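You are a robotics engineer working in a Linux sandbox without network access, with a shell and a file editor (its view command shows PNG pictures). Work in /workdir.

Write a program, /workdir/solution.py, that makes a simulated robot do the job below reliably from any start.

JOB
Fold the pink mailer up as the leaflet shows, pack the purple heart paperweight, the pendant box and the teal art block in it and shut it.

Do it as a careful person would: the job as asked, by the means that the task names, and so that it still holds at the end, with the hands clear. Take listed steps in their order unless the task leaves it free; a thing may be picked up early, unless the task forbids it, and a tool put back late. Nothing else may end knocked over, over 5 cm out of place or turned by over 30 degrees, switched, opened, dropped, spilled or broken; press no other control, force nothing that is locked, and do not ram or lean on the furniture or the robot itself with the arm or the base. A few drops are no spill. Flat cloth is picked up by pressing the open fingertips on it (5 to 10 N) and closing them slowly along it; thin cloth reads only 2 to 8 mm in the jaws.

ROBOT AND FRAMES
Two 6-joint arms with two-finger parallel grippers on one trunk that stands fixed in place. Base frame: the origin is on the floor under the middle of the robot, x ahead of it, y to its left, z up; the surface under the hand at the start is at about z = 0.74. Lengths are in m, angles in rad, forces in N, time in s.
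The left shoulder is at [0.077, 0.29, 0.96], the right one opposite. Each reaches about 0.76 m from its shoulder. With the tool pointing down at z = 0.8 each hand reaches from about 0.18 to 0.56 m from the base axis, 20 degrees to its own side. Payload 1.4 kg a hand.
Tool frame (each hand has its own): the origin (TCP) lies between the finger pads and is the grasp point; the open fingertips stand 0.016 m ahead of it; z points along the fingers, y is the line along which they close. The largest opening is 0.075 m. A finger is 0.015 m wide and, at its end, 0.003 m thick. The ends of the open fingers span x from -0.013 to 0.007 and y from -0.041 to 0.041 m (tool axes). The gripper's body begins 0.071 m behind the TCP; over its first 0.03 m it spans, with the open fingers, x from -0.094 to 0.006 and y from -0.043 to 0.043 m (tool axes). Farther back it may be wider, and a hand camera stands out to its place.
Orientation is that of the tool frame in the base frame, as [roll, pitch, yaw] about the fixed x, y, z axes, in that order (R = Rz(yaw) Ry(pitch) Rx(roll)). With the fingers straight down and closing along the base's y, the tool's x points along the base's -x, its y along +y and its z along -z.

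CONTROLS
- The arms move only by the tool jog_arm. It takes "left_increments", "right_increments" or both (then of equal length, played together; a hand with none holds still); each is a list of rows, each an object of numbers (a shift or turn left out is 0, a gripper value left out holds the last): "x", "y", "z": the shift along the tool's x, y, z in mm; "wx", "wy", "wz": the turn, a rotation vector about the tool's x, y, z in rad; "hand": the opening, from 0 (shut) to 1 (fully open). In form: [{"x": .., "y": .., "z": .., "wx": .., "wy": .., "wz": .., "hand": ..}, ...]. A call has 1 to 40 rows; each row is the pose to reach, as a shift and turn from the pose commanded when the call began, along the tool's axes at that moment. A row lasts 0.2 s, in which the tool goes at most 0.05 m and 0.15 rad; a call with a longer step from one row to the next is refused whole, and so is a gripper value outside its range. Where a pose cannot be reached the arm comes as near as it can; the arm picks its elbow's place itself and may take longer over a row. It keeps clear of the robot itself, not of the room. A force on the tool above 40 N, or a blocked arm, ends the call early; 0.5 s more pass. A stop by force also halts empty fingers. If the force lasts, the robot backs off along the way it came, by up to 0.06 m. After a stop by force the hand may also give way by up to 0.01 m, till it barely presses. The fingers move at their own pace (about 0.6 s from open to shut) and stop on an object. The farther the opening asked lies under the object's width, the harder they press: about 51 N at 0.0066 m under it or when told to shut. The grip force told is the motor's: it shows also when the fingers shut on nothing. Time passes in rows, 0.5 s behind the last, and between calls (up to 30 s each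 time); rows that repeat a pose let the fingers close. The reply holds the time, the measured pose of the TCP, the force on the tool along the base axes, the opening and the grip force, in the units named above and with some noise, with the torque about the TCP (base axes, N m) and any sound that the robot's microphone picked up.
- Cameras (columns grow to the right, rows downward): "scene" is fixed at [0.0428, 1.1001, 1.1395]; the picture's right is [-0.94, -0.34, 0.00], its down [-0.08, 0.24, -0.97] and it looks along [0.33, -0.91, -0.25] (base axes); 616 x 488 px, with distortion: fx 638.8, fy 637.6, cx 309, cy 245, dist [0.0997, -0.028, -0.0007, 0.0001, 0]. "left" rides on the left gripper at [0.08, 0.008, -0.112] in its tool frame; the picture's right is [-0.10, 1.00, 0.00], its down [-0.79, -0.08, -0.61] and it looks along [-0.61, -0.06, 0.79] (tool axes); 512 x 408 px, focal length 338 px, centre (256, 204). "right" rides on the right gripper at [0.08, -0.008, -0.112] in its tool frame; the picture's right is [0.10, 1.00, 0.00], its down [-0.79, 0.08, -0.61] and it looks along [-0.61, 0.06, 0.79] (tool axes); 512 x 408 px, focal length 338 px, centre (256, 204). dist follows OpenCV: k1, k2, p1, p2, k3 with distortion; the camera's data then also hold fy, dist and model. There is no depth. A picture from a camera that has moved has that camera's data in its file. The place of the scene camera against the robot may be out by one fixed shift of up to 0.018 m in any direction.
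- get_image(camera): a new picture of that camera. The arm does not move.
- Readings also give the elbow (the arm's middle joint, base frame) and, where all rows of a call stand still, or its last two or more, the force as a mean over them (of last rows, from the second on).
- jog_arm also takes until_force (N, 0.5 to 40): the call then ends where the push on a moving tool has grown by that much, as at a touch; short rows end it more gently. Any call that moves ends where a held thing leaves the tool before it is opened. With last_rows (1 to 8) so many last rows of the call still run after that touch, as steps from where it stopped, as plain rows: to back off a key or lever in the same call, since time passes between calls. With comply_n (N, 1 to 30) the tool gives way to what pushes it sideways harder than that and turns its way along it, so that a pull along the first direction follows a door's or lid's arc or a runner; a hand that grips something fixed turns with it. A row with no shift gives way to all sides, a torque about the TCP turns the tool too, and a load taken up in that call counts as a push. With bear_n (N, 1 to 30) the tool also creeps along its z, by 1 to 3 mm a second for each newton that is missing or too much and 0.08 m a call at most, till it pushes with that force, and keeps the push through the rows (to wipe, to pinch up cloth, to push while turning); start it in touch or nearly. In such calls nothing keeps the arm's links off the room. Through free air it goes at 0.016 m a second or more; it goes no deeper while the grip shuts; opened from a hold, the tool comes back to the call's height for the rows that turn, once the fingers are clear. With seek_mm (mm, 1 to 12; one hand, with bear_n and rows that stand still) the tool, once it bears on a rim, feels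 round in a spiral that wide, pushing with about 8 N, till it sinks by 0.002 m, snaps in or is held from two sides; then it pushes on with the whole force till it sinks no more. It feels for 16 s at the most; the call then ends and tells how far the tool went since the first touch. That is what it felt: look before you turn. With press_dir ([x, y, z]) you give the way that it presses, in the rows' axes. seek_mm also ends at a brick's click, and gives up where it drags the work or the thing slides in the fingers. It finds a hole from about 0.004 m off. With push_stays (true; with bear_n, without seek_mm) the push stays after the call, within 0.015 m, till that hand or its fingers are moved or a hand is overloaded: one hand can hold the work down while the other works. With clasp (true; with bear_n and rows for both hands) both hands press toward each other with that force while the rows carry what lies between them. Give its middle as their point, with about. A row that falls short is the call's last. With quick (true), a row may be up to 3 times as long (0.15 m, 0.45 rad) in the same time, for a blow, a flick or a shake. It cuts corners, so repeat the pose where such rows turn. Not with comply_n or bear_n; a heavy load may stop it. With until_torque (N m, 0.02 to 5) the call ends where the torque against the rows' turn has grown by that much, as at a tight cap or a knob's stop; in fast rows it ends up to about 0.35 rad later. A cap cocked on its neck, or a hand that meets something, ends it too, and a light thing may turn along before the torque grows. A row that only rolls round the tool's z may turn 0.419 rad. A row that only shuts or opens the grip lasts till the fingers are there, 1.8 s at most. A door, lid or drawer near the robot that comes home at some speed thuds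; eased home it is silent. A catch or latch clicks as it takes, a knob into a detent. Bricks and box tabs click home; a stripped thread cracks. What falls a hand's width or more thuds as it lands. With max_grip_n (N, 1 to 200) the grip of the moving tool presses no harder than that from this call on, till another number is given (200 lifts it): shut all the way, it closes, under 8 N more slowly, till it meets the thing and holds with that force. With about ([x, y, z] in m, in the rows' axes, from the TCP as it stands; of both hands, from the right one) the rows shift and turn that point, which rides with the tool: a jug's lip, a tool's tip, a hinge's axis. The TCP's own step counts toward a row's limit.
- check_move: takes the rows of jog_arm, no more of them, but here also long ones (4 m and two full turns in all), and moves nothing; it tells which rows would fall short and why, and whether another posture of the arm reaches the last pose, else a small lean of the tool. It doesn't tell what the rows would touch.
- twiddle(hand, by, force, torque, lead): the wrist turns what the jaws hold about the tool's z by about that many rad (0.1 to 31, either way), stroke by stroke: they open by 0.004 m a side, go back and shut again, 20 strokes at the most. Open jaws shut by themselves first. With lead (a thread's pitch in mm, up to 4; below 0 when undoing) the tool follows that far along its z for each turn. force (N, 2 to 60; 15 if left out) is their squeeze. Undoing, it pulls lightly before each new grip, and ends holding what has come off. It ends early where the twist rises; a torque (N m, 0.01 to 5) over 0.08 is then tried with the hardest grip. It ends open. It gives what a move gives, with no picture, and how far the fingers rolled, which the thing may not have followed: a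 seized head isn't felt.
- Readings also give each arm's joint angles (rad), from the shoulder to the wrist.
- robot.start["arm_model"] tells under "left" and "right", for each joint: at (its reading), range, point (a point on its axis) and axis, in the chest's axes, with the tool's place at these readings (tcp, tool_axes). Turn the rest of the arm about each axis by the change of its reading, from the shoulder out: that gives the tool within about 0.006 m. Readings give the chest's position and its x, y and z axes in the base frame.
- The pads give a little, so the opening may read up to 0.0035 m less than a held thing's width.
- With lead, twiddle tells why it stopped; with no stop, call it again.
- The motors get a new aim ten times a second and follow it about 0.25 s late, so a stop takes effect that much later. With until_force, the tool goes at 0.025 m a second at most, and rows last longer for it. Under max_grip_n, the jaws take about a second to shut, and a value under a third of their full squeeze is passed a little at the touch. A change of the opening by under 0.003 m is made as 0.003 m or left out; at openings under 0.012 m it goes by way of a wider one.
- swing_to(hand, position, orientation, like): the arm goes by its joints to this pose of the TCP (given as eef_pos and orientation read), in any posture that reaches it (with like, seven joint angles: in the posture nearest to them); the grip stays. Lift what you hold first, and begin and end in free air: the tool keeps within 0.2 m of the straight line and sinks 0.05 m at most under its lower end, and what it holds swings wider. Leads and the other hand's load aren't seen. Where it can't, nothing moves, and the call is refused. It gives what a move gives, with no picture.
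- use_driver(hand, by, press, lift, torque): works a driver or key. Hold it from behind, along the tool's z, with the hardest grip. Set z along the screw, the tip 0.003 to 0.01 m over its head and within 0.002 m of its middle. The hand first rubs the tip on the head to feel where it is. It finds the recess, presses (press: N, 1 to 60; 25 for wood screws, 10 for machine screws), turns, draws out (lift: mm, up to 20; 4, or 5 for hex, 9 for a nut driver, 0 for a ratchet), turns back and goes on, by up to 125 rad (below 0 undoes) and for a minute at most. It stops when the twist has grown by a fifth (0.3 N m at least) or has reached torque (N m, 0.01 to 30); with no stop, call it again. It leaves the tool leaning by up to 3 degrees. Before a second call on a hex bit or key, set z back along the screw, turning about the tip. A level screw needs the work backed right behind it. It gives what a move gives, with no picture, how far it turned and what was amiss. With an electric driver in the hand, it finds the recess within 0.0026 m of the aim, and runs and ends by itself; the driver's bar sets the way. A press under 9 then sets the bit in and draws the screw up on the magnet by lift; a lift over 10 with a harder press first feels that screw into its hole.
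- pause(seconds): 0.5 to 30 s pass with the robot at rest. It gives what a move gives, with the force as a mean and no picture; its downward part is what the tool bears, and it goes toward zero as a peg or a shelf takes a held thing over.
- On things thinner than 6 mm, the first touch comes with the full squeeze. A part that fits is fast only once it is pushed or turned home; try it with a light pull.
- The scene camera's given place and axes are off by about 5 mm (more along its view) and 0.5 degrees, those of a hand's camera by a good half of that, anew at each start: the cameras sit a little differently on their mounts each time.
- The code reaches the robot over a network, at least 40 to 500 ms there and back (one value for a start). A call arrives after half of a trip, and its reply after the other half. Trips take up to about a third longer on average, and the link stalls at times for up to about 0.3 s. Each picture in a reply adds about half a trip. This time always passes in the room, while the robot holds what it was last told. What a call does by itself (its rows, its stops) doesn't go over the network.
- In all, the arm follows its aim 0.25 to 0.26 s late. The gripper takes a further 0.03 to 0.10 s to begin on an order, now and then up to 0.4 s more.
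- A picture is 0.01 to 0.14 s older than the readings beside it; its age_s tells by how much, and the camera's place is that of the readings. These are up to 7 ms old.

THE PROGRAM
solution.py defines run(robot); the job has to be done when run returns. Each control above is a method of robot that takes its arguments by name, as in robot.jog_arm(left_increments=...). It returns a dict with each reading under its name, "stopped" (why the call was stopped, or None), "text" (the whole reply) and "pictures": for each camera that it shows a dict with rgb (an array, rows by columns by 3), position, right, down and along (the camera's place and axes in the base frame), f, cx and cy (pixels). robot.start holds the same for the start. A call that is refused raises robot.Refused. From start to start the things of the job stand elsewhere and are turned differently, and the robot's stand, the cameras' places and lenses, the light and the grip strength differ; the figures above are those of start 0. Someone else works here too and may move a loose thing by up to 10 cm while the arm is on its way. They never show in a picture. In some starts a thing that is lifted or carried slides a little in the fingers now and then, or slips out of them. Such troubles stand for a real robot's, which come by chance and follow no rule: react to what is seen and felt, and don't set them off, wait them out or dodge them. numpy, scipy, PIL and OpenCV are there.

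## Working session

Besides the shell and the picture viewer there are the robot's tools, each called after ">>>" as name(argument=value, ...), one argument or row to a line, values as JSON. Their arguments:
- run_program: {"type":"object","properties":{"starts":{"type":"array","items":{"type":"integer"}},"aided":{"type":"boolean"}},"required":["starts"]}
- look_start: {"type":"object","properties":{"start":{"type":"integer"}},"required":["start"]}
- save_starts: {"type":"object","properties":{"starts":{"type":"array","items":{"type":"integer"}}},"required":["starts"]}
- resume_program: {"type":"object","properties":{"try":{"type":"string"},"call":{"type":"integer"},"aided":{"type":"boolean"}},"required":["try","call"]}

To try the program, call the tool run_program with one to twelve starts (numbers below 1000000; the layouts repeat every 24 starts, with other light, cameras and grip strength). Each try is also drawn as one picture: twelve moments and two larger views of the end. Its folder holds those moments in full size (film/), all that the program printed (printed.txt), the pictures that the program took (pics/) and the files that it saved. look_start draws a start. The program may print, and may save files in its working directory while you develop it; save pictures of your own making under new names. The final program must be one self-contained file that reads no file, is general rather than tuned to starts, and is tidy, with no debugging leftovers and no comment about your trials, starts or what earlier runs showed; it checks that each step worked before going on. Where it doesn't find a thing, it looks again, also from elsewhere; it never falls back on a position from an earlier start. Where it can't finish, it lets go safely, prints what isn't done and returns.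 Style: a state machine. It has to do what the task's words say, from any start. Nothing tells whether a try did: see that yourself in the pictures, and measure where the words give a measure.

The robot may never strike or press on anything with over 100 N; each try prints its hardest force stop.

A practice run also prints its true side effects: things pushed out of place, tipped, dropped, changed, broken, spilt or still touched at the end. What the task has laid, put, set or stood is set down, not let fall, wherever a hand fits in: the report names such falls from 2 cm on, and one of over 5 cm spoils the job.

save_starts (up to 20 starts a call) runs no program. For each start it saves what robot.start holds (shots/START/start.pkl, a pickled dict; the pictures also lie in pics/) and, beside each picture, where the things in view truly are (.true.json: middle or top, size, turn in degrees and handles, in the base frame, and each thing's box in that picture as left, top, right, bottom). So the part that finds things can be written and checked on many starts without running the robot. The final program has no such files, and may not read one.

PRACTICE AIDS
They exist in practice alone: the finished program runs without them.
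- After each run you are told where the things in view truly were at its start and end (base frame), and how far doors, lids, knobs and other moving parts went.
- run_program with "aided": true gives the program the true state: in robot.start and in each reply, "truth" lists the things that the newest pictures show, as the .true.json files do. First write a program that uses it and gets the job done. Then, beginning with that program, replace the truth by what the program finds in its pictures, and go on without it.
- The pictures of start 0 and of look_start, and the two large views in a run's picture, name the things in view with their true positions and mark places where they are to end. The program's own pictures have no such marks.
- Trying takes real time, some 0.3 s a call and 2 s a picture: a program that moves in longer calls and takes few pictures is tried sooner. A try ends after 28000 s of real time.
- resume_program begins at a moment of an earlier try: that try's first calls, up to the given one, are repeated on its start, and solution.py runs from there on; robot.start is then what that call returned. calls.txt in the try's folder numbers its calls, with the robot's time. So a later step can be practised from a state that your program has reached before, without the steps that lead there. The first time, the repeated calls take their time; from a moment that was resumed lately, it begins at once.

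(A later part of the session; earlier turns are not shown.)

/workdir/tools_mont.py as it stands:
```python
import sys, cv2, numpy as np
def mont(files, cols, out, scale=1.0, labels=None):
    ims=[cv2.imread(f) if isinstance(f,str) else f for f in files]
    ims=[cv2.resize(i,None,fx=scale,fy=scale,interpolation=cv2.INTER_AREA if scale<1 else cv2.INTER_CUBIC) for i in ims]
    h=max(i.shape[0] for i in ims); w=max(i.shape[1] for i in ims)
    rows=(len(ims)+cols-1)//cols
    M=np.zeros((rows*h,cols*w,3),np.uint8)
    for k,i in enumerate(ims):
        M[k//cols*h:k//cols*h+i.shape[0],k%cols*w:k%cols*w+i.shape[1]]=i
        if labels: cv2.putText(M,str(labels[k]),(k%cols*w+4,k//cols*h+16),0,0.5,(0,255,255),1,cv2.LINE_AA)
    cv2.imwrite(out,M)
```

```bash
cd /workdir; cat s/fold.py s/rest.py
```

```text
def tip_on(name, mailer, x, y, off, angles):
    """The point that lies `off` outside a panel at (x, y) of the flat blank (mm), in the mailer's frame."""
    return apply(mailer.panel(name, angles), mm(x, y, -off))


class Flap:
    """A flap of the blank that is lifted from the table by the side of the shut fingers at its edge."""

    def __init__(self, hand, crease, inward, length, closing, aside):
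        self.hand, self.crease, self.inward, self.length, self.closing, self.aside = hand, crease, inward, length, closing, aside
        self.on = TIP + [0, np.sign(closing @ inward) * .0015, 0]

    def along(self, angle):
        """From the flap's edge to its crease."""
        return self.inward * np.cos(angle * DEG) - UP * np.sin(angle * DEG)

    def edge(self, angle):
        return self.crease - self.length * self.along(angle)

    def pose(self, point, forward, aside):
        return hand_pose(point, forward * self.inward - UP + aside * self.aside, self.closing, self.on)

    def pry(self, preload, top=28):
        """Lift the flat flap a little way by friction, so that it keeps a bend; tell whether the finger kept its edge."""
        def at(angle, outside=0., height=0.):
            return self.pose(self.edge(angle) - outside * self.inward + height * UP, -np.tan((2 + .62 * angle) * DEG), .3)

        hand = self.hand
        hand.go(at(0, .005, .03), at(0, .005, .006), gap=0)
        hand.follow([at(0, .005, z) for z in (.003, 0, 0)], pushes=np.outer([0, 0, -6], UP))
        height = hand.where(self.on)[2]
        hand.follow([at(0, d, height) for d in (.005, .002, 0, 0, 0)], pushes=np.outer([0, .3, .6, 1, 1], preload * self.inward) - 5 * UP)
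        for angles in np.split(np.linspace(0, top, 9)[1:], [5]):
            hand.follow([at(a, 0, height) for a in angles], pushes=[preload * self.along(a) + 1.5 * UP for a in angles])
            kept = (hand.where(self.on) - self.edge(angles[-1])) @ self.inward < .013
            if not kept:
                break
            hand.rig.pause(4)
        hand.go(hand.goal, at(0, .012, .03))
        return kept

    def fold(self, first, top, preload):
        """Fold the flap from where it stands to well past upright, and hold it there till the crease has set."""
        overlap = min(.012, self.edge(first)[2] - .001)

        def at(angle, away=(0, 0, 0)):
            over = np.clip((angle - 80) / 25, 0, 1)
            face = self.edge(angle) + .011 * self.along(angle) + .003 * self.along(angle + 90)
            point = (self.edge(angle) - overlap * UP) * (1 - over) + face * over
            return self.pose(point + away, np.interp(angle, [10, 50, 130], [0, .2, .3]), np.interp(angle, [35, 110], [.3, .85]))

        def push(angle):
            return preload * np.clip((70 - angle) / 35, 0, 1) * self.along(angle) + (2.5 + 2 * (angle > 135)) * self.along(angle - 90)

        outside = -(.008 + first * .0002) * self.inward
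        self.hand.go(at(first, outside + .04 * UP), at(first, outside), gap=0)
        self.hand.follow([at(first, outside / 2)] + [at(first)] * 3, pushes=np.outer([0, .4, .8, 1], preload * self.inward))
        angles = sweep(first, top, 6)[1:]
        self.hand.follow([at(a) for a in angles], pushes=[push(a) for a in angles])
        self.hand.rig.pause(10)
        self.hand.go(*[at(a) for a in sweep(top, 80, 10)], at(80, -.015 * self.inward + .03 * UP))


class Folder:
    """The moves that fold the mailer. One hand always holds it while the other works."""

    def __init__(self, rig, mailer):
        self.rig, self.mailer = rig, mailer
        self.left, self.right = (Hand(rig, side, mailer) for side in SIDES)

    def other(self, hand):
        return self.left if hand is self.right else self.right

    def hold_down(self, x, y, aside, back=0., force=19):
        self.right.press(hand_pose(mm(x, y, 3), lean([-1, -back, 0], 42), -Y), force, aside)

    def leave_floor(self):
        self.right.go(shift(mm(20, 0, 60)) @ self.right.goal, shift(mm(110, -35, 110)) @ self.right.goal)

    def stand_up(self, name, flap, preload):
        first = self.mailer.angles[name]
        if first > 9 or any(flap.pry(preload) for _ in range(3)):
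            flap.fold(max(first, 12), 158, .7 * preload)
        self.leave_floor()

    def front_wall(self):
        self.hold_down(12, 26, -5 * Y, .4)
        self.stand_up('front', Flap(self.left, mm(-48, -51.5, 0), Y, .0585, Y, X), 9)

    def handle(self):
        """Stand the left back ear up, as a handle for the back wall."""
        self.hold_down(60, 75, -3 * X)
        self.stand_up('back earL', Flap(self.left, mm(-85, 75, 0), X, .0463, -X, .6 * Y), 7)

    def on_handle(self, back):
        point = tip_on('back earL', self.mailer, -111, 85, -1.5, {'back': back, 'back earL': 90})
        return hand_pose(point, lean(Y, back + self.wrist_lead), -X)

    def turn_back_wall(self, angle, down=6):
        angles = sweep(self.mailer.angles['back'], angle, 5)
        self.left.follow([self.on_handle(a) for a in [*angles, angle]], pushes=-down * UP)
        self.mailer.angles['back'] = angle

    def hold_back_wall(self):
        """Take the back wall by its ear and turn it as far towards upright as the wrist goes; tell where it will spring back to."""
        first = self.mailer.angles['back']
        self.wrist_lead = max(13 - 1.3 * first, -43)
        self.left.pinch(self.on_handle(first), approach=.035)
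        self.turn_back_wall(min(91, 53 - self.wrist_lead))
        return .6 * self.mailer.angles['back'] - 7

    def drop_back_wall(self, angle):
        self.turn_back_wall(angle + 2, 0)
        self.left.let_go(back=.035)
        self.mailer.angles['back'] = angle

    def raise_back_wall(self):
        """Ratchet the back wall up: each stroke starts from where the last one sprang back to."""
        self.hold_down(30, 0, (0, 0, 0), force=10)
        while self.mailer.angles['back'] < 38:
            sprung = self.hold_back_wall()
            self.rig.pause(7)
            self.drop_back_wall(sprung)
        self.left.free()
        self.leave_floor()

    def hold_front_wall(self, hand):
        def at(angle):
            return self.mailer.panel('front', {'front': angle}) @ hand_pose(
                mm(hand.sign * 45, -90, 1.5), [-hand.sign * np.sin(40 * DEG), np.cos(40 * DEG), 0], -hand.sign * UP)

        hand.pinch(at(self.mailer.angles['front']))
        hand.follow([at(90)] * 2, pushes=-7 * UP)
        self.mailer.angles['front'] = 90

    def ear(self, hand, wall, top=172):
        """Fold an ear in with the shut fingers, from outside. The back wall, which nothing holds, sways with the push."""
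        name, h = f'{wall} ear{hand.tag}', hand.sign
        heading = [-h, .2, 0]

        def at(angle, away=(0, 0, 0)):
            back = np.interp(angle, [-20, 70, 165], [self.mailer.angles['back'], 75, 65])
            point = tip_on(name, self.mailer, h * 116, 86.5 if wall == 'back' else -86.5, 5.5, {name: angle, 'back': back})
            return hand_pose(point + mm(*away), lean(heading, 38), np.cross(UP, heading))

        self.hold_front_wall(self.other(hand))
        first = min(self.mailer.angles[name] - 28, 55)
        hand.go(at(first, (h * 50, -15, 60)), at(first, (h * 35, 0, 0)), gap=0)
        hand.follow(hand.line(at(first)) + [at(a) for a in sweep(first, top, 10)] + [at(top)])
        self.rig.pause(10)
        hand.go(at(120), at(95), at(95, (h * 30, 0, 50)))
        self.rest(hand)
        self.other(hand).free()

    def astride(self, hand, z, x=85., y=-12, tilt=27):
        return hand_pose(mm(hand.sign * x, y, z), lean(Y, tilt), -X)

    def on_roll(self, hand, outer, curl, tilt, gap, off):
        """The finger that leads the side flap, `off` outside it near its edge."""
        h, tag = hand.sign, hand.tag
        point = tip_on('inner' + tag, self.mailer, h * 196.5, -12, off, {'outer' + tag: outer, 'top' + tag: curl / 2, 'inner' + tag: curl / 2})
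        turn = rot(Y * h * tilt * DEG)
        return hand_pose(point, turn @ lean(Y, 27), turn @ -X, TIP + [0, h * gap / 2, 0])

    def roll(self, hand):
        """Roll a side wall over the ears. The other hand, which holds the mailer, tips it so that a finger gets under the flap."""
        holder, h = self.other(hand), hand.sign
        held = holder.goal
        tipped = hinge(mm(-h * 88, 0, 0), Y, -h * 7 * DEG) @ held
        under = self.on_roll(hand, 15, 0, 45, 0, 14)
        hand.go(shift(mm(h * 40, 0, 60)) @ under, shift(mm(h * 40, 0, 0)) @ under, gap=0)
        holder.go(tipped, speed=.05)
        hand.go(under, speed=.08)
        holder.follow([blend(tipped, held, .5), held, held], pushes=np.outer([0, -3, -8], UP))
        hand.follow([self.on_roll(hand, a, 0, 45, 0, 2 + 14 * np.tan(max(0, 55 - a) * DEG)) for a in np.linspace(15, 90, 12)])
        curls = np.r_[10:171:10, 175, 175]
        gaps = np.interp(curls, [0, 20, 80, 110, 140, 160, 175], [0, 0, .07, .065, .045, .03, .018])
        hand.follow([self.on_roll(hand, 90, c, np.interp(c, [0, 100, 130], [45, 8, 0]), g, 1) for c, g in zip(curls, gaps)], gaps)
        self.mailer.angles |= {name + hand.tag: 90 for name in ('outer', 'top', 'inner')}

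    def reroll(self, hand):
        """Gather a side wall that has sprung half open between the open fingers."""
        h = hand.sign

        def at(x, z, tilt, gap):
            turn = rot(Y * h * tilt * DEG)
            return hand_pose(mm(h * x, -12, z), turn @ lean(Y, 27), turn @ -X, TIP - [0, h * gap / 2, 0])

        hand.go(at(160, 100, 32, FULL_GAP), at(150, 30, 32, FULL_GAP), gap=FULL_GAP)
        hand.go(at(90, 33, 32, FULL_GAP), speed=.06)
        steps = np.linspace(0, 3, 18)
        gaps = np.interp(steps, [0, 1, 2, 3], [FULL_GAP, .046, .038, .018])
        hand.follow([at(90, np.interp(s, [2, 3], [33, 22]), np.interp(s, [1, 2], [32, 0]), gap) for s, gap in zip(steps, gaps)], gaps)

    def seat(self, hand):
        """Squeeze the roll till its tab is over the slot, and stroke the inner wall down with a light grip till the tab clicks."""
        clicks = self.rig.clicks
        for force in (6, 9, 4, 7, 11):
            with suppress(Failure):
                self.squeeze(hand)
                for _ in range(4):
                    hand.follow([self.astride(hand, 26, 84)] * 3, max_grip_n=force)
                    if hand.arm.squeeze < force + 4:
                        break
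                hand.follow([self.astride(hand, z, 84) for z in (23, 20, 16, 12, 9, 9)], pushes=-4 * UP)
            if self.rig.clicks > clicks:
                break
            hand.follow([self.astride(hand, 26, 82)] * 3, .018)
        hand.let_go(back=.07)

    def squeeze(self, hand):
        for _ in range(3):
            hand.follow([self.astride(hand, 26, 82)] * 4, 0., max_grip_n=200)
            self.rig.pause(1.5)
            if hand.arm.gap < .012:
                return
        raise Failure('the side wall does not close up')

    def rest(self, *hands):
        for hand in hands:
            hand.go(rest_pose(hand.sign), gap=FULL_GAP)

    def withdraw(self):
        """Let go of whatever the hands hold and bring them to rest."""
        for hand in (self.right, self.left):
            with suppress(Failure):
                hand.free()
        self.rest(self.right, self.left)

    def side_wall(self, hand):
        if hand is self.right:
            self.hold_back_wall()
        else:
            self.right.pinch(self.astride(self.right, 36, y=10, tilt=47))
        if self.mailer.angles['outer' + hand.tag] < 25:
            self.roll(hand)
        else:
            self.reroll(hand)
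        self.seat(hand)
        self.rest(hand)
        self.other(hand).free()


def rest_pose(sign):
    """Where a hand waits and looks at the mailer, in the mailer's frame."""
    heading = unit([-sign, .8, 0])
    return hand_pose(mm(sign * 165, -70, 215), lean(heading, 10), np.cross(UP, heading))


def drag(rig, mailer, place, press=9.):
    """Slide the flat blank to a place, with a fingertip of each hand on it."""
    first, last = mailer.frame, on_table(*place)
    across = blend(first, last, .5)[1, :3]
    pairs = [(mm(-120, 0, 3), mm(120, 0, 3)), (mm(0, -85, 3), mm(0, 155, 3)), (mm(-105, -75, 3), mm(105, 75, 3)), (mm(-105, 75, 3), mm(105, -75, 3))]
    points = sorted(max(pairs, key=lambda pair: abs(unit(pair[0] - pair[1]) @ across)), key=lambda point: -point @ across)
    hands = [Hand(rig, side, ROOM) for side in SIDES]
    ways = [[hand_pose(apply(blend(first, last, s), point), lean([.6, hand.sign, 0], 12), Y) for s in np.linspace(0, 1, 14)] for hand, point in zip(hands, points)]
    pushes = [press * (.65 * unit(way[-1][:3, 3] - way[0][:3, 3] + 1e-6) - UP) for way in ways]

    def both(rows):
        rig.play({hand.side: rows(hand, way, push) for hand, way, push in zip(hands, ways, pushes)})

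    for hand, way in zip(hands, ways):
        hand.swing(shift(.06 * UP) @ way[0])
    both(lambda hand, way, _: hand.rows(hand.line(shift(.006 * UP) @ way[0]), 0.))
    both(lambda hand, way, _: hand.rows([shift(.003 * UP) @ way[0], way[0], way[0]], pushes=np.outer([0, -.5, -1], press * UP)))
    both(lambda hand, way, push: hand.rows(way, pushes=push))
    for _ in range(2):
        for hand, way, push in zip(hands, ways, pushes):
            aside = (push + 150 * (apply(way[-1], TIP) - hand.where()))[:2]
            push[:2] = aside * min(1, .8 * press / np.linalg.norm(aside))
        both(lambda hand, way, push: hand.rows([way[-1]] * 2, pushes=push))
    both(lambda hand, way, _: hand.rows([way[-1]] + hand.line(shift(.08 * UP) @ way[-1])))
    mailer.place = np.array(place, float)
```

```bash
cd /workdir; cat s/arm.py s/kin.py d/dev0.py d/f1.py d/f2.py
```

```text
TABLE = 0.74
DOWN = np.diag([-1., 1., -1.])
MOUNT = {'left': pose(rot([-.49651, -.54713, 1.60107]), [.0801, .0078, -.1115]),
         'right': pose(rot([-.53319, -.48349, 1.41522]), [.0801, -.0078, -.1108])}


class Failure(Exception):
    """A step could not be done."""


class Slipped(Failure):
    """What the fingers held has left them."""


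class Arm:
    """One arm with the errors of its joints, base and camera mount."""
    SAG = np.array([0, .04, .03, .58, .7, 0]) * DEG
    MASS = np.array([1.25, .85, .46, .35, .55])
    STIFFNESS = np.array([300., 280., 200., 16., 14., 9.])
    SPREAD = np.r_[np.array([.5, .5, .6, 4, 1.8, 1.8]) * DEG,
                   [.7 * DEG, .7 * DEG, .3 * DEG], [.012, .018, .005],
                   [.5 * DEG] * 3, [.0035] * 3]

    def __init__(self, start, side):
        self.side = side
        self.chain = Chain(start, side)
        self.error = np.zeros(18)
        self.q = self.chain.at.copy()
        self.aim_q = self.q.copy()
        self.aim = read_pose(start, side)
        self.hand = 1.
        self.read(start)
        self.goal = self.tool()

    def read(self, reply):
        self.q = self.chain.ik(read_pose(reply, self.side), np.array(reply[self.side + '_joint angles'])[Chain.USED])[0]
        self.gap, self.squeeze = reply[self.side + '_finger_gap'], reply[self.side + '_finger_force']
        self.force = np.array(reply.get(self.side + '_mean force', reply[self.side + '_force']))

    def sag(self, q):
        T, points, axes = self.chain.frames(q)
        centres = np.vstack([(points[1:5] + points[2:]) / 2, apply(T, [-.044, 0, -.095])])
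        torque = np.zeros(6)
        for j in range(1, 5):
            lever = self.MASS[j - 1:] @ (centres[j - 1:] - points[j])
            torque[j] = 9.81 * (axes[j, 1] * lever[0] - axes[j, 0] * lever[1])
        return self.SAG * torque

    def base(self, error):
        shoulder = self.chain.point[1]
        R = rot(error[6:9])
        return pose(R, shoulder - R @ shoulder + error[9:12])

    def tool(self, q=None, error=None, sag=None):
        """True pose of the tool at these joint readings."""
        q = self.q if q is None else q
        error = self.error if error is None else error
        sag = self.sag(q) if sag is None else sag
        return self.base(error) @ self.chain.fk(q + error[:6] + sag)

    def mount(self, error=None):
        error = self.error if error is None else error
        return MOUNT[self.side] @ pose(rot(error[12:15]), error[15:18])

    def solve(self, goal, q=None):
        """Joint readings at which the tool truly has this pose, and by how much (m) it falls short."""
        q = self.aim_q if q is None else q
        shift = self.error[:6] + self.sag(q)
        for _ in range(2):
            q = self.chain.ik(inv(self.base(self.error)) @ goal, q, shift)[0]
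            shift = self.error[:6] + self.sag(q)
        got = self.tool(q)
        return q, np.linalg.norm(got[:3, 3] - goal[:3, 3]) + .1 * np.linalg.norm(rotvec(got[:3, :3].T @ goal[:3, :3]))

    def give(self, q, push):
        """How far the joints give way when the fingertips push with this force."""
        T, points, axes = self.chain.frames(q)
        return np.cross(axes, apply(T, [0, 0, .016]) - points) @ push * (1 / self.STIFFNESS + self.SAG)

    def loaded(self):
        """True pose of the tool, with what the links give under the present push."""
        return self.tool(self.q + (self.q - self.aim_q) * self.SAG * self.STIFFNESS)


class Rig:
    """Both arms, moved in true poses."""

    def __init__(self, robot):
        self.robot = robot
        self.arms = {side: Arm(robot.start, side) for side in SIDES}
        self.clicks = 0

    def __getitem__(self, side):
        return self.arms[side]

    def take(self, reply):
        """Note what a reply tells. A call that ends early resets both commanded poses."""
        trouble = reply['stopped'] or next((line for line in reply['text'].splitlines() if 'out of reach' in line), None)
        self.clicks += any('heard' in line and 'click' in line for line in reply['text'].splitlines())
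        for arm in self.arms.values():
            arm.read(reply)
            if trouble:
                arm.aim, arm.aim_q, arm.goal = arm.chain.fk(arm.q), arm.q, arm.tool()
        return trouble

    def pause(self, seconds):
        self.take(self.robot.pause(seconds=seconds))

    def swing(self, side, q):
        """Move through free air to these joints; this also renews the commanded pose."""
        arm = self[side]
        T = arm.chain.fk(q)
        try:
            reply = self.robot.swing_to(hand=side, position=T[:3, 3].tolist(), like=np.insert(q, 2, 0).tolist(),
                                        orientation=Rot.from_matrix(T[:3, :3]).as_euler('xyz').tolist())
        except self.robot.Refused as refusal:
            raise Failure(str(refusal))
        arm.aim, arm.aim_q, arm.goal = T, np.array(q), arm.tool(q)
        trouble = self.take(reply)
        if trouble:
            raise Failure(trouble)

    def shortened(self, rows):
        """The same rows, equal in number for both arms, with the long ones cut up."""
        result, last = {side: [] for side in rows}, {side: self[side].aim_q for side in rows}
        for k in range(max(len(steps) for steps in rows.values())):
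            goals = {side: steps[min(k, len(steps) - 1)] for side, steps in rows.items()}
            parts = 1
            for side, (q, _, _) in goals.items():
                fk = self[side].chain.fk
                step = inv(fk(last[side])) @ fk(last[side] + (q - last[side]) / 10)
                parts = max(parts, 1 + int(10 * max(np.linalg.norm(step[:3, 3]) / .04, np.linalg.norm(rotvec(step[:3, :3])) / .125)))
            for side, (q, hand, goal) in goals.items():
                result[side] += [(last[side] + (q - last[side]) * (n + 1) / parts, hand, goal) for n in range(parts)]
                last[side] = q
        return result

    def play(self, rows, **options):
        """Play rows of (joints, opening, true pose) for one or both arms."""
        rows = self.shortened(rows)
        for first in range(0, len(next(iter(rows.values()))), 40):
            call = {}
            for side, steps in rows.items():
                back = inv(self[side].aim)
                call[side + '_increments'] = []
                for q, hand, _ in steps[first:first + 40]:
                    step = back @ self[side].chain.fk(q)
                    values = np.r_[step[:3, 3] * 1000, rotvec(step[:3, :3]), hand]
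                    call[side + '_increments'].append(dict(zip(('x', 'y', 'z', 'wx', 'wy', 'wz', 'hand'), values.tolist())))
            try:
                reply = self.robot.jog_arm(**call, **options)
            except self.robot.Refused as refusal:
                raise Failure(str(refusal))
            for side, steps in rows.items():
                arm = self[side]
                arm.aim_q, arm.hand, arm.goal = steps[first:first + 40][-1]
                arm.aim = arm.chain.fk(arm.aim_q)
            trouble = self.take(reply)
            if trouble:
                raise Slipped(trouble) if 'left the tool' in trouble else Failure(trouble)

    def look(self, side):
        return View(self.robot.get_image(camera=side)['pictures'][side], self[side])
from contextlib import contextmanager, suppress

import numpy as np
import cv2
from scipy.spatial.transform import Rotation as Rot
from scipy.optimize import least_squares
from scipy.ndimage import map_coordinates

DEG = np.pi / 180
SIDES = ('left', 'right')


def unit(v):
    v = np.asarray(v, float)
    return v / np.linalg.norm(v)


def rot(vec):
    return cv2.Rodrigues(np.asarray(vec, float))[0]


def rotvec(R):
    return Rot.from_matrix(R).as_rotvec()


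def pose(R=np.eye(3), p=(0, 0, 0)):
    T = np.eye(4)
    T[:3, :3] = R
    T[:3, 3] = p
    return T


def inv(T):
    return pose(T[:3, :3].T, -T[:3, :3].T @ T[:3, 3])


def apply(T, pts):
    return np.asarray(pts, float) @ T[:3, :3].T + T[:3, 3]


def hinge(point, axis, angle):
    R = rot(np.asarray(axis, float) * angle)
    return pose(R, np.asarray(point, float) - R @ point)


def blend(A, B, s):
    R = A[:3, :3] @ rot(s * rotvec(A[:3, :3].T @ B[:3, :3]))
    return pose(R, A[:3, 3] + s * (B[:3, 3] - A[:3, 3]))


def read_pose(reply, side):
    R = Rot.from_euler('xyz', reply[side + '_orientation']).as_matrix()
    return pose(R, reply[side + '_eef_pos'])


class Chain:
    """Kinematics of one arm in the base frame."""
    USED = [0, 1, 3, 4, 5, 6]

    def __init__(self, start, side):
        m = start['arm_model'][side]
        chest = pose(np.array(start['chest axes']).T, start['chest position'])
        self.at = np.array(m['at'])[self.USED]
        self.range = np.array(m['range'])[self.USED]
        self.point = apply(chest, np.array(m['point'])[self.USED])
        self.axis = np.array([unit(chest[:3, :3] @ m['axis'][i]) for i in self.USED])
        axes = Rot.from_matrix(np.array(m['tool_axes']).T).as_matrix()
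        self.tool = chest @ pose(axes, m['tcp'])

    def frames(self, q):
        """The tool's pose and the joints' points and axes."""
        T, points, axes = np.eye(4), [], []
        for p, a, d in zip(self.point, self.axis, q - self.at):
            points.append(T[:3, :3] @ p + T[:3, 3])
            axes.append(T[:3, :3] @ a)
            T = T @ hinge(p, a, d)
        return T @ self.tool, np.array(points), np.array(axes)

    def fk(self, q):
        return self.frames(q)[0]

    def jacobian(self, q):
        T, points, axes = self.frames(q)
        return T, np.vstack([np.cross(axes, T[:3, 3] - points).T, axes.T])

    def ik(self, goal, q, shift=0.):
        """Joints nearest to the goal, and what is left of the way (m, rad)."""
        q = np.array(q, float)
        weight = np.array([1, 1, 1, .2, .2, .2])
        for _ in range(40):
            T, J = self.jacobian(q + shift)
            e = np.r_[goal[:3, 3] - T[:3, 3], rotvec(goal[:3, :3] @ T[:3, :3].T)]
            if np.abs(e).max() < 2e-5:
                break
            J = J * weight[:, None]
            step = np.linalg.solve(J.T @ J + 1e-5 * np.eye(6), J.T @ (e * weight))
            new = np.clip(q + step * min(1, .4 / np.abs(step).max()), *self.range.T)
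            if np.abs(new - q).max() < 1e-6:
                break
            q = new
        return q, np.linalg.norm(e[:3]), np.linalg.norm(e[3:])


import pickle, base64, sys, copy
np.set_printoptions(precision=3, suppress=True, linewidth=200)
SHORT = {'front wall': 'F', 'back wall': 'B', 'lid': 'lid', 'tuck flap': 'tuck', 'left front ear': 'feL', 'right front ear': 'feR', 'left back ear': 'beL', 'right back ear': 'beR',
         'left outer wall': 'oL', 'right outer wall': 'oR', 'left wall top': 'tL', 'right wall top': 'tR', 'left inner wall': 'iL', 'right inner wall': 'iR', 'left lid wing': 'wL', 'right lid wing': 'wR'}
NAME = dict(F='front', B='back', lid='lid', tuck='tuck', **{a + t: b + t for a, b in dict(fe='front ear', be='back ear', o='outer', t='top', i='inner', w='wing').items() for t in 'LR'})
HIDE = {'call', 'play', 'follow', 'run', 'wrapped', '<listcomp>', '<genexpr>', '<module>', 'main', 'step'}
class Log:
    def __init__(self, robot, base=0):
        self.r = robot; self.start = robot.start; self.Refused = robot.Refused; self.log = [('start', {}, robot.start)]; self.n = base; self.last = robot.start; self.marks = {}
        self.lines = []; self.known = {}; self.shown = {}; self.rig = None; self.mailer = None; self.film = None; self.M = None
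    def note(self, *a):
        self.lines.append('      # ' + ' '.join(str(x) for x in a))
    def __getattr__(self, name):
        def call(**k):
            f = sys._getframe(1); names = []
            while f is not None and f.f_globals is globals():
                if f.f_code.co_name not in HIDE: names.append(f.f_code.co_name)
                f = f.f_back
            self.n += 1
            r = getattr(self.r, name)(**k); self.log.append((name, k, r)); self.last = r; r['n'] = self.n; r['where'] = '.'.join(names[::-1][-4:])
            s = f"{self.n:4d} {r.get('clock', 0) or 0:5.0f} {r['where']}"
            for t in r.get('truth', []):
                if 'now' in t and t['name'].startswith('pink mailer '): self.known[SHORT[t['name'][12:]]] = t['now']
                if t['name'] == 'pink mailer': self.M = (*t['centre'][:2], t['yaw'], t['tilt'])
            ch = {n: v for n, v in self.known.items() if abs(v - self.shown.get(n, 0)) > 1.5}; self.shown.update(ch)
            s += ' | ' + ' '.join(f'{n}={v:.0f}' for n, v in ch.items())
            if self.M and self.M != self.shown.get('M'): s += f' M={self.M[0]*1e3:.0f},{self.M[1]*1e3:.0f},{self.M[2]:.0f},t{self.M[3]}'; self.shown['M'] = self.M
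            if name == 'get_image' and self.rig:
                r['arms'] = {sd: dict(error=a.error.copy(), q=a.q.copy(), gap=a.gap) for sd, a in self.rig.arms.items()}; r['known'] = dict(self.known); r['M'] = self.M
                if self.mailer: r['belief'] = (self.mailer.place.copy(), dict(self.mailer.angles))
            if any('heard' in l for l in r['text'].split('\n')): s += ' ' + ' '.join(l for l in r['text'].split('\n') if 'heard' in l)
            if r['stopped']: s += ' STOP ' + r['stopped']; print('STOP', self.n, r['where'], r['stopped'][:90])
            self.lines.append(s); self.moved = [sd for sd in SIDES if sd + '_increments' in k or k.get('hand') == sd]
            return r
        return call
    def save(self):
        pickle.dump(self.log, open('log.pkl', 'wb')); pickle.dump(self.marks, open('marks.pkl', 'wb')); open('trace.txt', 'w').write('\n'.join(self.lines) + '\n')

def _wrap():
    play = Rig.play
    def wrapped(self, rows, **o):
        L = self.robot; L.rig = self
        try: play(self, rows, **o)
        finally:
            M = L.mailer.frame if L.mailer else np.eye(4)
            for sd in rows:
                a = self[sd]; p = apply(inv(M) @ a.loaded(), [.003, 0, .016]); g = apply(inv(M) @ a.goal, [.003, 0, .016])
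                L.lines[-1] += f" |{sd[0]} {np.round(p * 1e3).astype(int)} d{np.round((p - g) * 1e3).astype(int)} g{a.gap * 1e3:.1f}/{L.last.get(sd + '_finger_force', 0):.0f} F{np.linalg.norm(a.force):.0f}"
            if L.film:
                for c in L.film(list(rows), L.last.get('where', '')): L.get_image(camera=c); L.lines.pop() if L.lines[-1].endswith('| ') else None
    Rig.play = wrapped
_wrap()

def mark(rig, name, **state):
    r = rig.robot
    r.marks[name] = dict(n=r.n, start={k: v for k, v in r.start.items() if k not in ('pictures', 'truth')}, clicks=rig.clicks, known=dict(r.known), M=r.M,
                         arms={s: dict(error=a.error, aim=a.aim, aim_q=a.aim_q, hand=a.hand, q=a.q, gap=a.gap, force=a.force, goal=a.goal) for s, a in rig.arms.items()}, state=pickle.loads(pickle.dumps(state)))
    r.lines.append(f'MARK {name} {r.n}')

def restore(robot):
    m = pickle.loads(base64.b64decode(RESUME)); robot = Log(robot, m['n']); robot.start = m['start']; rig = Rig(robot); robot.rig = rig
    robot.known = dict(m.get('known', {})); robot.M = m.get('M'); rig.clicks = m.get('clicks', 0)
    for s in SIDES:
        rig[s].__dict__.update(m['arms'][s])
        if 'goal' not in m['arms'][s]: rig[s].goal = rig[s].tool(rig[s].aim_q)
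    return rig, m['state']

def angles_known(rig):
    return {NAME[k]: v for k, v in rig.robot.known.items()}

MOCK = False
def inspect(F):
    rig = F.rig
    for h in (F.left, F.right): rig.look(h.side)
    rig.robot.get_image(camera='scene')
    if MOCK: return
    F.mailer.angles |= angles_known(rig)
    M = rig.robot.M
    if M and not hasattr(F, 'M0'): F.M0, F.p0 = M, F.mailer.place.copy()
    if M: F.mailer.place = F.p0 + (np.array(M[:3]) - F.M0[:3]) * [1, 1, DEG]
    print(rig.robot.n, ' '.join(f'{k}={v:.0f}' for k, v in rig.robot.known.items() if abs(v) > 2), M)

def run(robot):
    rig, st = restore(robot)
    F = Closer(rig, Mailer(st['place'], st.get('angles'))); rig.robot.mailer = F.mailer; F.__dict__.update(st.get('extra', {})); A = F.mailer.angles; L, R = F.left, F.right
    rig.robot.film = lambda sides, w: ['scene'] if any(k in w for k in ('fold', '.ear', 'roll', 'seat', 'wing', 'lid', 'tuck', 'shut')) and not w.endswith('.go') and 'press' not in w else []
    S = [('drag', lambda: A['front'] > 5 or 'drag' in tries, lambda: drag(rig, F.mailer, [.412, 0, -90 * DEG]), {}),
         ('front', lambda: A['front'] > 75, F.front_wall, {'front': 90}),
         ('handle', lambda: A['back earL'] > 75, F.handle, {'back earL': 90}),
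         ('back', lambda: A['back'] > 33, F.raise_back_wall, {'back': 55}),
         ('beR', lambda: A['back earR'] > 75, lambda: F.ear(R, 'back'), {'back earR': 90}),
         ('feR', lambda: A['front earR'] > 75, lambda: F.ear(R, 'front'), {'front earR': 90}),
         ('feL', lambda: A['front earL'] > 75, lambda: F.ear(L, 'front'), {'front earL': 90}),
         ('sideR', lambda: A['topR'] > 72 and A['outerR'] > 80, lambda: F.side_wall(R), {}),
         ('sideL', lambda: A['topL'] > 72 and A['outerL'] > 80, lambda: F.side_wall(L), {}),
         ('wR', lambda: A['wingR'] > 85, lambda: F.wing(R), {'wingR': 96}),
         ('wL', lambda: A['wingL'] > 85, lambda: F.wing(L), {'wingL': 96}),
         ('lower', lambda: A['tuck'] > 12, F.lower_lid, {'lid': 58, 'tuck': 19}),
         ('crease', lambda: A['tuck'] > 45, F.crease_tuck, {'lid': 42, 'tuck': 54}),
         ('shut', lambda: A['lid'] > 84, F.shut, {'lid': 90, 'tuck': 90})]
    tries = {}
    try:
        inspect(F)
        while True:
            todo = [s for s in S if not s[1]()]
            if not todo: break
            name, _, act, fake = todo[0]; tries[name] = tries.get(name, 0) + 1
            mark(rig, name + str(tries[name]), place=F.mailer.place, angles=A, extra={k: getattr(F, k) for k in ('M0', 'p0') if hasattr(F, k)})
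            if tries[name] > (1 if name.startswith('side') else 2): break
            try: act(); F.rest(R, L)
            except Failure as e: print('FAILED', name, str(e)[:70]); rig.robot.note('FAILED', e); F.withdraw()
            inspect(F)
            if MOCK: A |= fake
        mark(rig, 'end', place=F.mailer.place, angles=A, extra={k: getattr(F, k) for k in ('M0', 'p0') if hasattr(F, k)})
    finally:
        rig.robot.save()

MOCK = False
def run(robot):
    rig, st = restore(robot)
    F = Folder(rig, Mailer(st['place'], st.get('angles'))); L = rig.robot; L.mailer = F.mailer; h = F.left
    try:
        L.get_image(camera='scene'); M0 = L.M; p0 = F.mailer.place.copy()
        def upd():
            if L.M: F.mailer.place = p0 + (np.array(L.M[:3]) - M0[:3]) * [1, 1, DEG]
        drag(rig, F.mailer, [.44, 0, -90 * DEG]); F.rest(F.left, F.right); L.get_image(camera='scene'); upd()
        F.hold_down(12, 12, 45); L.get_image(camera='scene')
        V = [(gap, lam, aside, P, down) for aside in (.1, .4) for gap, lam, P, down in ((0, 12, 9, 3), (0, 6, 9, 3), (0, 0, 9, 3), (0, 6, 6, 3), (0, 20, 9, 3), (0, 30, 9, 3), (.035, 12, 9, 3), (.035, 12, 6, 3), (.03, 20, 9, 3), (.07, 6, 9, 3), (0, 6, 9, 5))]
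        for gap, lam, aside, P, down in V:
            upd()
            f = Flap(h, mm(-45, -51.5, 0), Y, .0585, Y, P)
            on = np.array([.0035, -gap / 2 if gap else .0015, .016])
            def pz(p): return hand_pose(p, np.tan(lam * DEG) * Y - UP + aside * X, Y, on)
            e = f.edge(0); out = e - .003 * Y
            h.go(pz(out + .025 * UP), pz(out + .006 * UP), gap=gap)
            h.follow([pz(out + z * UP) for z in (.003, 0, 0)], pushes=np.outer([0, 0, -6], UP)); z = h.where(on)[2]
            h.follow([pz(e + z * UP - .003 * k * Y) for k in (1, .5, 0, 0, 0)], pushes=np.outer([0, .3, .6, 1, 1], P * Y) - down * UP)
            w = h.where(on); res = []
            for a in (3, 7, 11):
                h.follow([pz(f.edge(a) + z * UP)] * 2, pushes=P * f.along(a) + 1.5 * UP)
                res.append(f"F={L.known.get('F', 0):.1f} y={h.where(on)[1] * 1e3:.0f} z={h.where(on)[2] * 1e3:.1f}")
                if h.where(on)[1] > -.098: break
            h.go(pz(f.edge(8)), pz(e - .012 * Y + .025 * UP))
            print((gap, lam, aside, P, down), f'z0={z*1e3:.1f} pre y={w[1]*1e3:.1f} z={w[2]*1e3:.1f}', ' | '.join(res), 'rest', L.known.get('F'))
    except Failure as e: print('FAILED', e)
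    finally:
        rig.robot.save()
```

```bash
cd /workdir; ./tr.sh 65 378 420; cat show.py; cat tr.sh; cat tools_log.py; ls src
```

```text
# show.py run cam[,cam] [first last step] [scale cols]
from tools_log import *
L=load(sys.argv[1]); cams=sys.argv[2].split(','); a=[float(x) for x in sys.argv[3:]]+[0,9999,1,.75,4][len(sys.argv)-3:]
P=[p for p in pics(L,cams) if a[0]<=p[3].get('n',0)<=a[1] and p[0]>0][::int(a[2])]
mont([bgr(p[2]) for p in P],int(a[4]),'tmp/m1.png',a[3],[f"{p[3].get('n')} {L[p[0]][1].get('tag','')}" for p in P]); print(len(P))
#!/bin/bash
# tr.sh run [first last]
grep -v 'drag\|look\|inspect | $\|\.go |  |\|pause | $' runs/$(printf %03d $1)*/trace.txt | sed -E 's/right_back_ear\.|raise_back_wall\.|<lambda>\.|side_wall\.|front_ear\.|stand_up\.//g; s/ +/ /g' | sed -n "${2:-1},${3:-150}p" | cut -c1-140
import pickle, glob, numpy as np, cv2, sys
from tools_mont import mont
def load(n):
    d=sorted(glob.glob(f'/workdir/runs/{int(n):03d}_*'))[0]
    return pickle.load(open(d+'/log.pkl','rb'))
def pics(log,cams=('left','right','scene')):
    return [(i,c,p,r) for i,(n,k,r) in enumerate(log) if isinstance(r,dict) for c,p in r.get('pictures',{}).items() if c in cams]
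def bgr(p): return np.ascontiguousarray(p['rgb'][...,::-1])
arm.py
calib.py
card.py
dev0.py
dev1.py
e1.py
e10.py
e11.py
e12.py
e13.py
e14.py
e15.py
e16.py
e17.py
e18.py
e2.py
e3.py
e4.py
e5.py
e6.py
e7.py
e8.py
e9.py
exp_cal.py
exp_turn.py
hand.py
kin.py
vision.py
```

```bash
cd /workdir; ./tr.sh 65 1 200 | tail -50; cat src/e18.py; ./py show.py 65 scene 363 420 1 0.6 4
```

```text
MARK wR1 305
 308 539 borne_on.press | |l [-85 -15 64] d[0 0 3] g39.5/0 F17
 309 540 borne_on.press | |l [-84 -15 63] d[1 0 2] g39.5/0 F19
 313 549 wing.pinch.grip | M=402,6,-87,t0 |r [103 55 118] d[0 1 0] g2.3/31 F0
 315 556 wing | wR=60 M=401,6,-88,t0 |r [ 91 31 119] d[1 1 1] g2.3/32 F1
 317 558 wing.let_go.grip | wR=52 |r [ 91 31 118] d[1 0 0] g22.3/0 F1
 320 563 wing.go | M=401,5,-88,t0 |r [116 42 106] d[ 1 -1 0] g36.3/0 F2
 321 565 wing.go | lid=-2 wR=135 |r [ 50 39 105] d[ 2 -4 0] g36.3/0 F1
 322 567 wing | lid=-0 wR=158 M=402,5,-87,t0 |r [ 49 47 105] d[ 1 -2 0] g16.8/1 F1
 323 0 wing | wR=162
 324 571 wing.pause | wR=172 M=401,5,-88,t0
 325 572 wing | wR=140 |r [ 49 41 103] d[ 1 -2 -2] g36.3/0 F1
 327 575 wing.go | wR=99 |r [131 43 105] d[1 0 0] g36.3/0 F2
 329 579 borne_on.go | M=402,4,-88,t0 |l [-137 -36 118] d[-2 -1 -3] g39.7/0 F1
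MARK wL1 334
 337 594 borne_on.press | |r [ 83 -16 65] d[-2 -1 4] g39.1/0 F21
 338 596 borne_on.press | |r [ 83 -16 65] d[-2 -1 4] g39.1/0 F14
 340 600 wing.pinch.go | M=402,5,-88,t0 |l [-154 52 153] d[-2 0 1] g36.5/0 F3
 342 604 wing.pinch.grip | |l [-104 53 118] d[-1 1 1] g2.3/31 F1
 344 611 wing | wL=60 M=401,5,-87,t0 |l [-92 30 118] d[-2 1 0] g2.3/31 F2
 346 613 wing.let_go.grip | wL=52 |l [-91 29 117] d[-1 -1 0] g22.3/0 F1
 350 620 wing.go | wL=134 lid=-2 M=401,5,-87,t1 |l [-50 39 106] d[-2 -3 1] g36.3/0 F2
 351 622 wing | wL=167 lid=1 M=401,6,-87,t0 |l [-50 48 105] d[-2 0 0] g10.9/1 F2
 352 0 wing | wL=172
 353 626 wing.pause | M=400,6,-87,t0
 354 628 wing | wL=141 |l [-51 40 103] d[-3 -1 -2] g36.5/0 F1
 356 630 wing.go | wL=99 |l [-132 42 105] d[-2 0 0] g36.5/0 F2
 358 634 borne_on.go | M=400,7,-87,t0 |r [137 -36 119] d[ 2 -1 -2] g39.1/0 F1
MARK lower1 363
 366 650 borne_on.press | |r [ 81 -16 66] d[-4 -1 5] g40.3/0 F21
 367 651 borne_on.press | |r [ 82 -16 65] d[-3 -1 4] g40.3/0 F16
 369 663 lower_lid | lid=74 tuck=5 M=400,8,-87,t0 |l [-17 -72 94] d[3 4 5] g0.0/0 F2
 370 0 lower_lid | B=91
 371 666 lower_lid | F=91 lid=87 tuck=39 |l [-22 -72 47] d[-2 0 1] g0.0/0 F9
 374 673 lower_lid.go | lid=52 tuck=20 |l [-81 -77 164] d[-1 2 0] g0.0/0 F1
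MARK crease1 380
 383 690 borne_on.press | M=400,9,-87,t0 |r [ 81 -16 66] d[-4 -1 5] g39.3/0 F21
 384 691 borne_on.press | |r [ 82 -15 65] d[-3 0 4] g39.3/0 F14
 386 703 crease_tuck | B=87 lid=62 tuck=34 M=436,10,-102,t2 |l [-39 -43 81] d[-19 -9 -5] g0.0/27 F7
 388 710 crease_tuck.pause | M=438,8,-103,t3
 389 713 crease_tuck.go | B=89 lid=52 tuck=19 M=439,8,-103,t0 |l [-19 -86 117] d[1 1 0] g0.0/27 F1
MARK crease2 395
 398 730 borne_on.press | M=439,9,-103,t0 |r [ 83 -16 63] d[-2 -1 2] g39.1/1 F19
 399 731 borne_on.press | |r [ 83 -16 64] d[-2 -1 3] g39.1/0 F17
 401 743 crease_tuck | B=87 lid=70 tuck=35 M=487,-1,-126,t13 |l [-36 -40 84] d[-16 -10 -4] g0.0/0 F7
 403 750 crease_tuck.pause | M=491,-3,-128,t15
 404 752 crease_tuck.go | B=89 lid=52 tuck=19 M=491,-2,-128,t15 |l [-20 -80 122] d[0 2 0] g0.0/0 F2
 405 755 borne_on.go | M=488,-7,-130,t0 |r [135 -33 119] d[ 0 2 -2] g39.1/0 F2
MARK crease3 410
MARK end 410

def run(robot):
    rig, st = restore(robot); place = st['place']; ONLY[:] = 'lid tuck F'.split()
    try:
        M0 = on_table(*place); rig.move('left', pose(p=[-.06, .03, .03]) @ rig['left'].target())
        f = Finger(rig, 'right', M0, lean(-X, 55), -Y, .04); f.follow([mm(85, -15, 61)] * 2); f.go(mm(95, -15, 80))
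        rig.robot.get_image(camera='scene'); place = true_place(rig, place); M = on_table(*place)
        press_roll(rig, 'right', M, 20); tell(rig, M, 'start', [], ['scene']); la, tu = angle(rig, 'lid', 60), angle(rig, 'tuck', 19); mark(rig, 'bent', place=place)
        def P(p, z): return M @ hand_pose(p, z, Y, (.0035, 0, .016))
        def go(points, z, pushes=(0, 0, 0), tag=''):
            rig.play({'left': rig.rows('left', [P(p, z) for p in points], 0., np.asarray(pushes) @ M[:3, :3].T)}); tell(rig, M, tag, ['left'], ['scene'])
        z = [.45, .35, -1]; H = mm(-20, 50, 59.5); tip = on_tuck(la, tu, 53.5, -1.5, -20); way = unit(H - tip); below = mm(0, -8, -18)
        rig.move('left', P(tip + below - .02 * way, z))
        R = np.linalg.norm(H - tip); last = R + .01
        for r in (.135, .12, .105, .088):
            go([H - k * way + below for k in np.linspace(last, r, 5)], z, 3 * way, f'r {r}'); last = r
        go([H - k * way + below for k in np.linspace(last, .15, 6)], z, tag='back'); mark(rig, 'creased', place=place)
        la, tu = angle(rig, 'lid', 45), angle(rig, 'tuck', 60); z = [.6, .7, -.75]
        rig.move('left', P(on_tuck(la, tu, 30, 25, -20), z))
        way = np.array([(la, tu), (la + 4, 80), (52, 100), (54, 114), (62, 112), (68, 108)], float)
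        for a, b in zip(way[:-1], way[1:]):
            W = np.linspace(a, b, 5)[1:]
            push = [3.5 * unit(on_tuck(l, t, off=-1) - on_tuck(l, t)) * np.clip((t - tu) / 30, .3, 1) for l, t in W]
            go([on_tuck(l, t, 30, 0, -20) for l, t in W], z, push, str(b))
        p = on_tuck(68, 108, 30, 0, -20); go([p + mm(0, -k, k / 2) for k in (0, 8, 20)], z, tag='off'); mark(rig, 'tucked', place=place)
        def on_lid(la): return apply(panel_poses({'back': 90, 'lid': la})['lid'], mm(-20, 195, 0))
        rig.move('left', P(p + mm(0, -20, 50), z), P(on_lid(58), [.7, .2, -1])); z = [.7, .2, -1]
        go([on_lid(la) for la in np.linspace(58, 90, 10)], z, [0, 0, -4], 'shut')
        go([on_lid(90)] * 3, z, [0, 0, -8], 'pressed'); rig.move('left', P(on_lid(90) + .05 * UP, z)); tell(rig, M, 'free', [], ['scene', 'left'])
        rig.robot.pause(seconds=20); tell(rig, M, 'later', [], ['scene', 'left'])
    finally:
        rig.robot.save()
8
```

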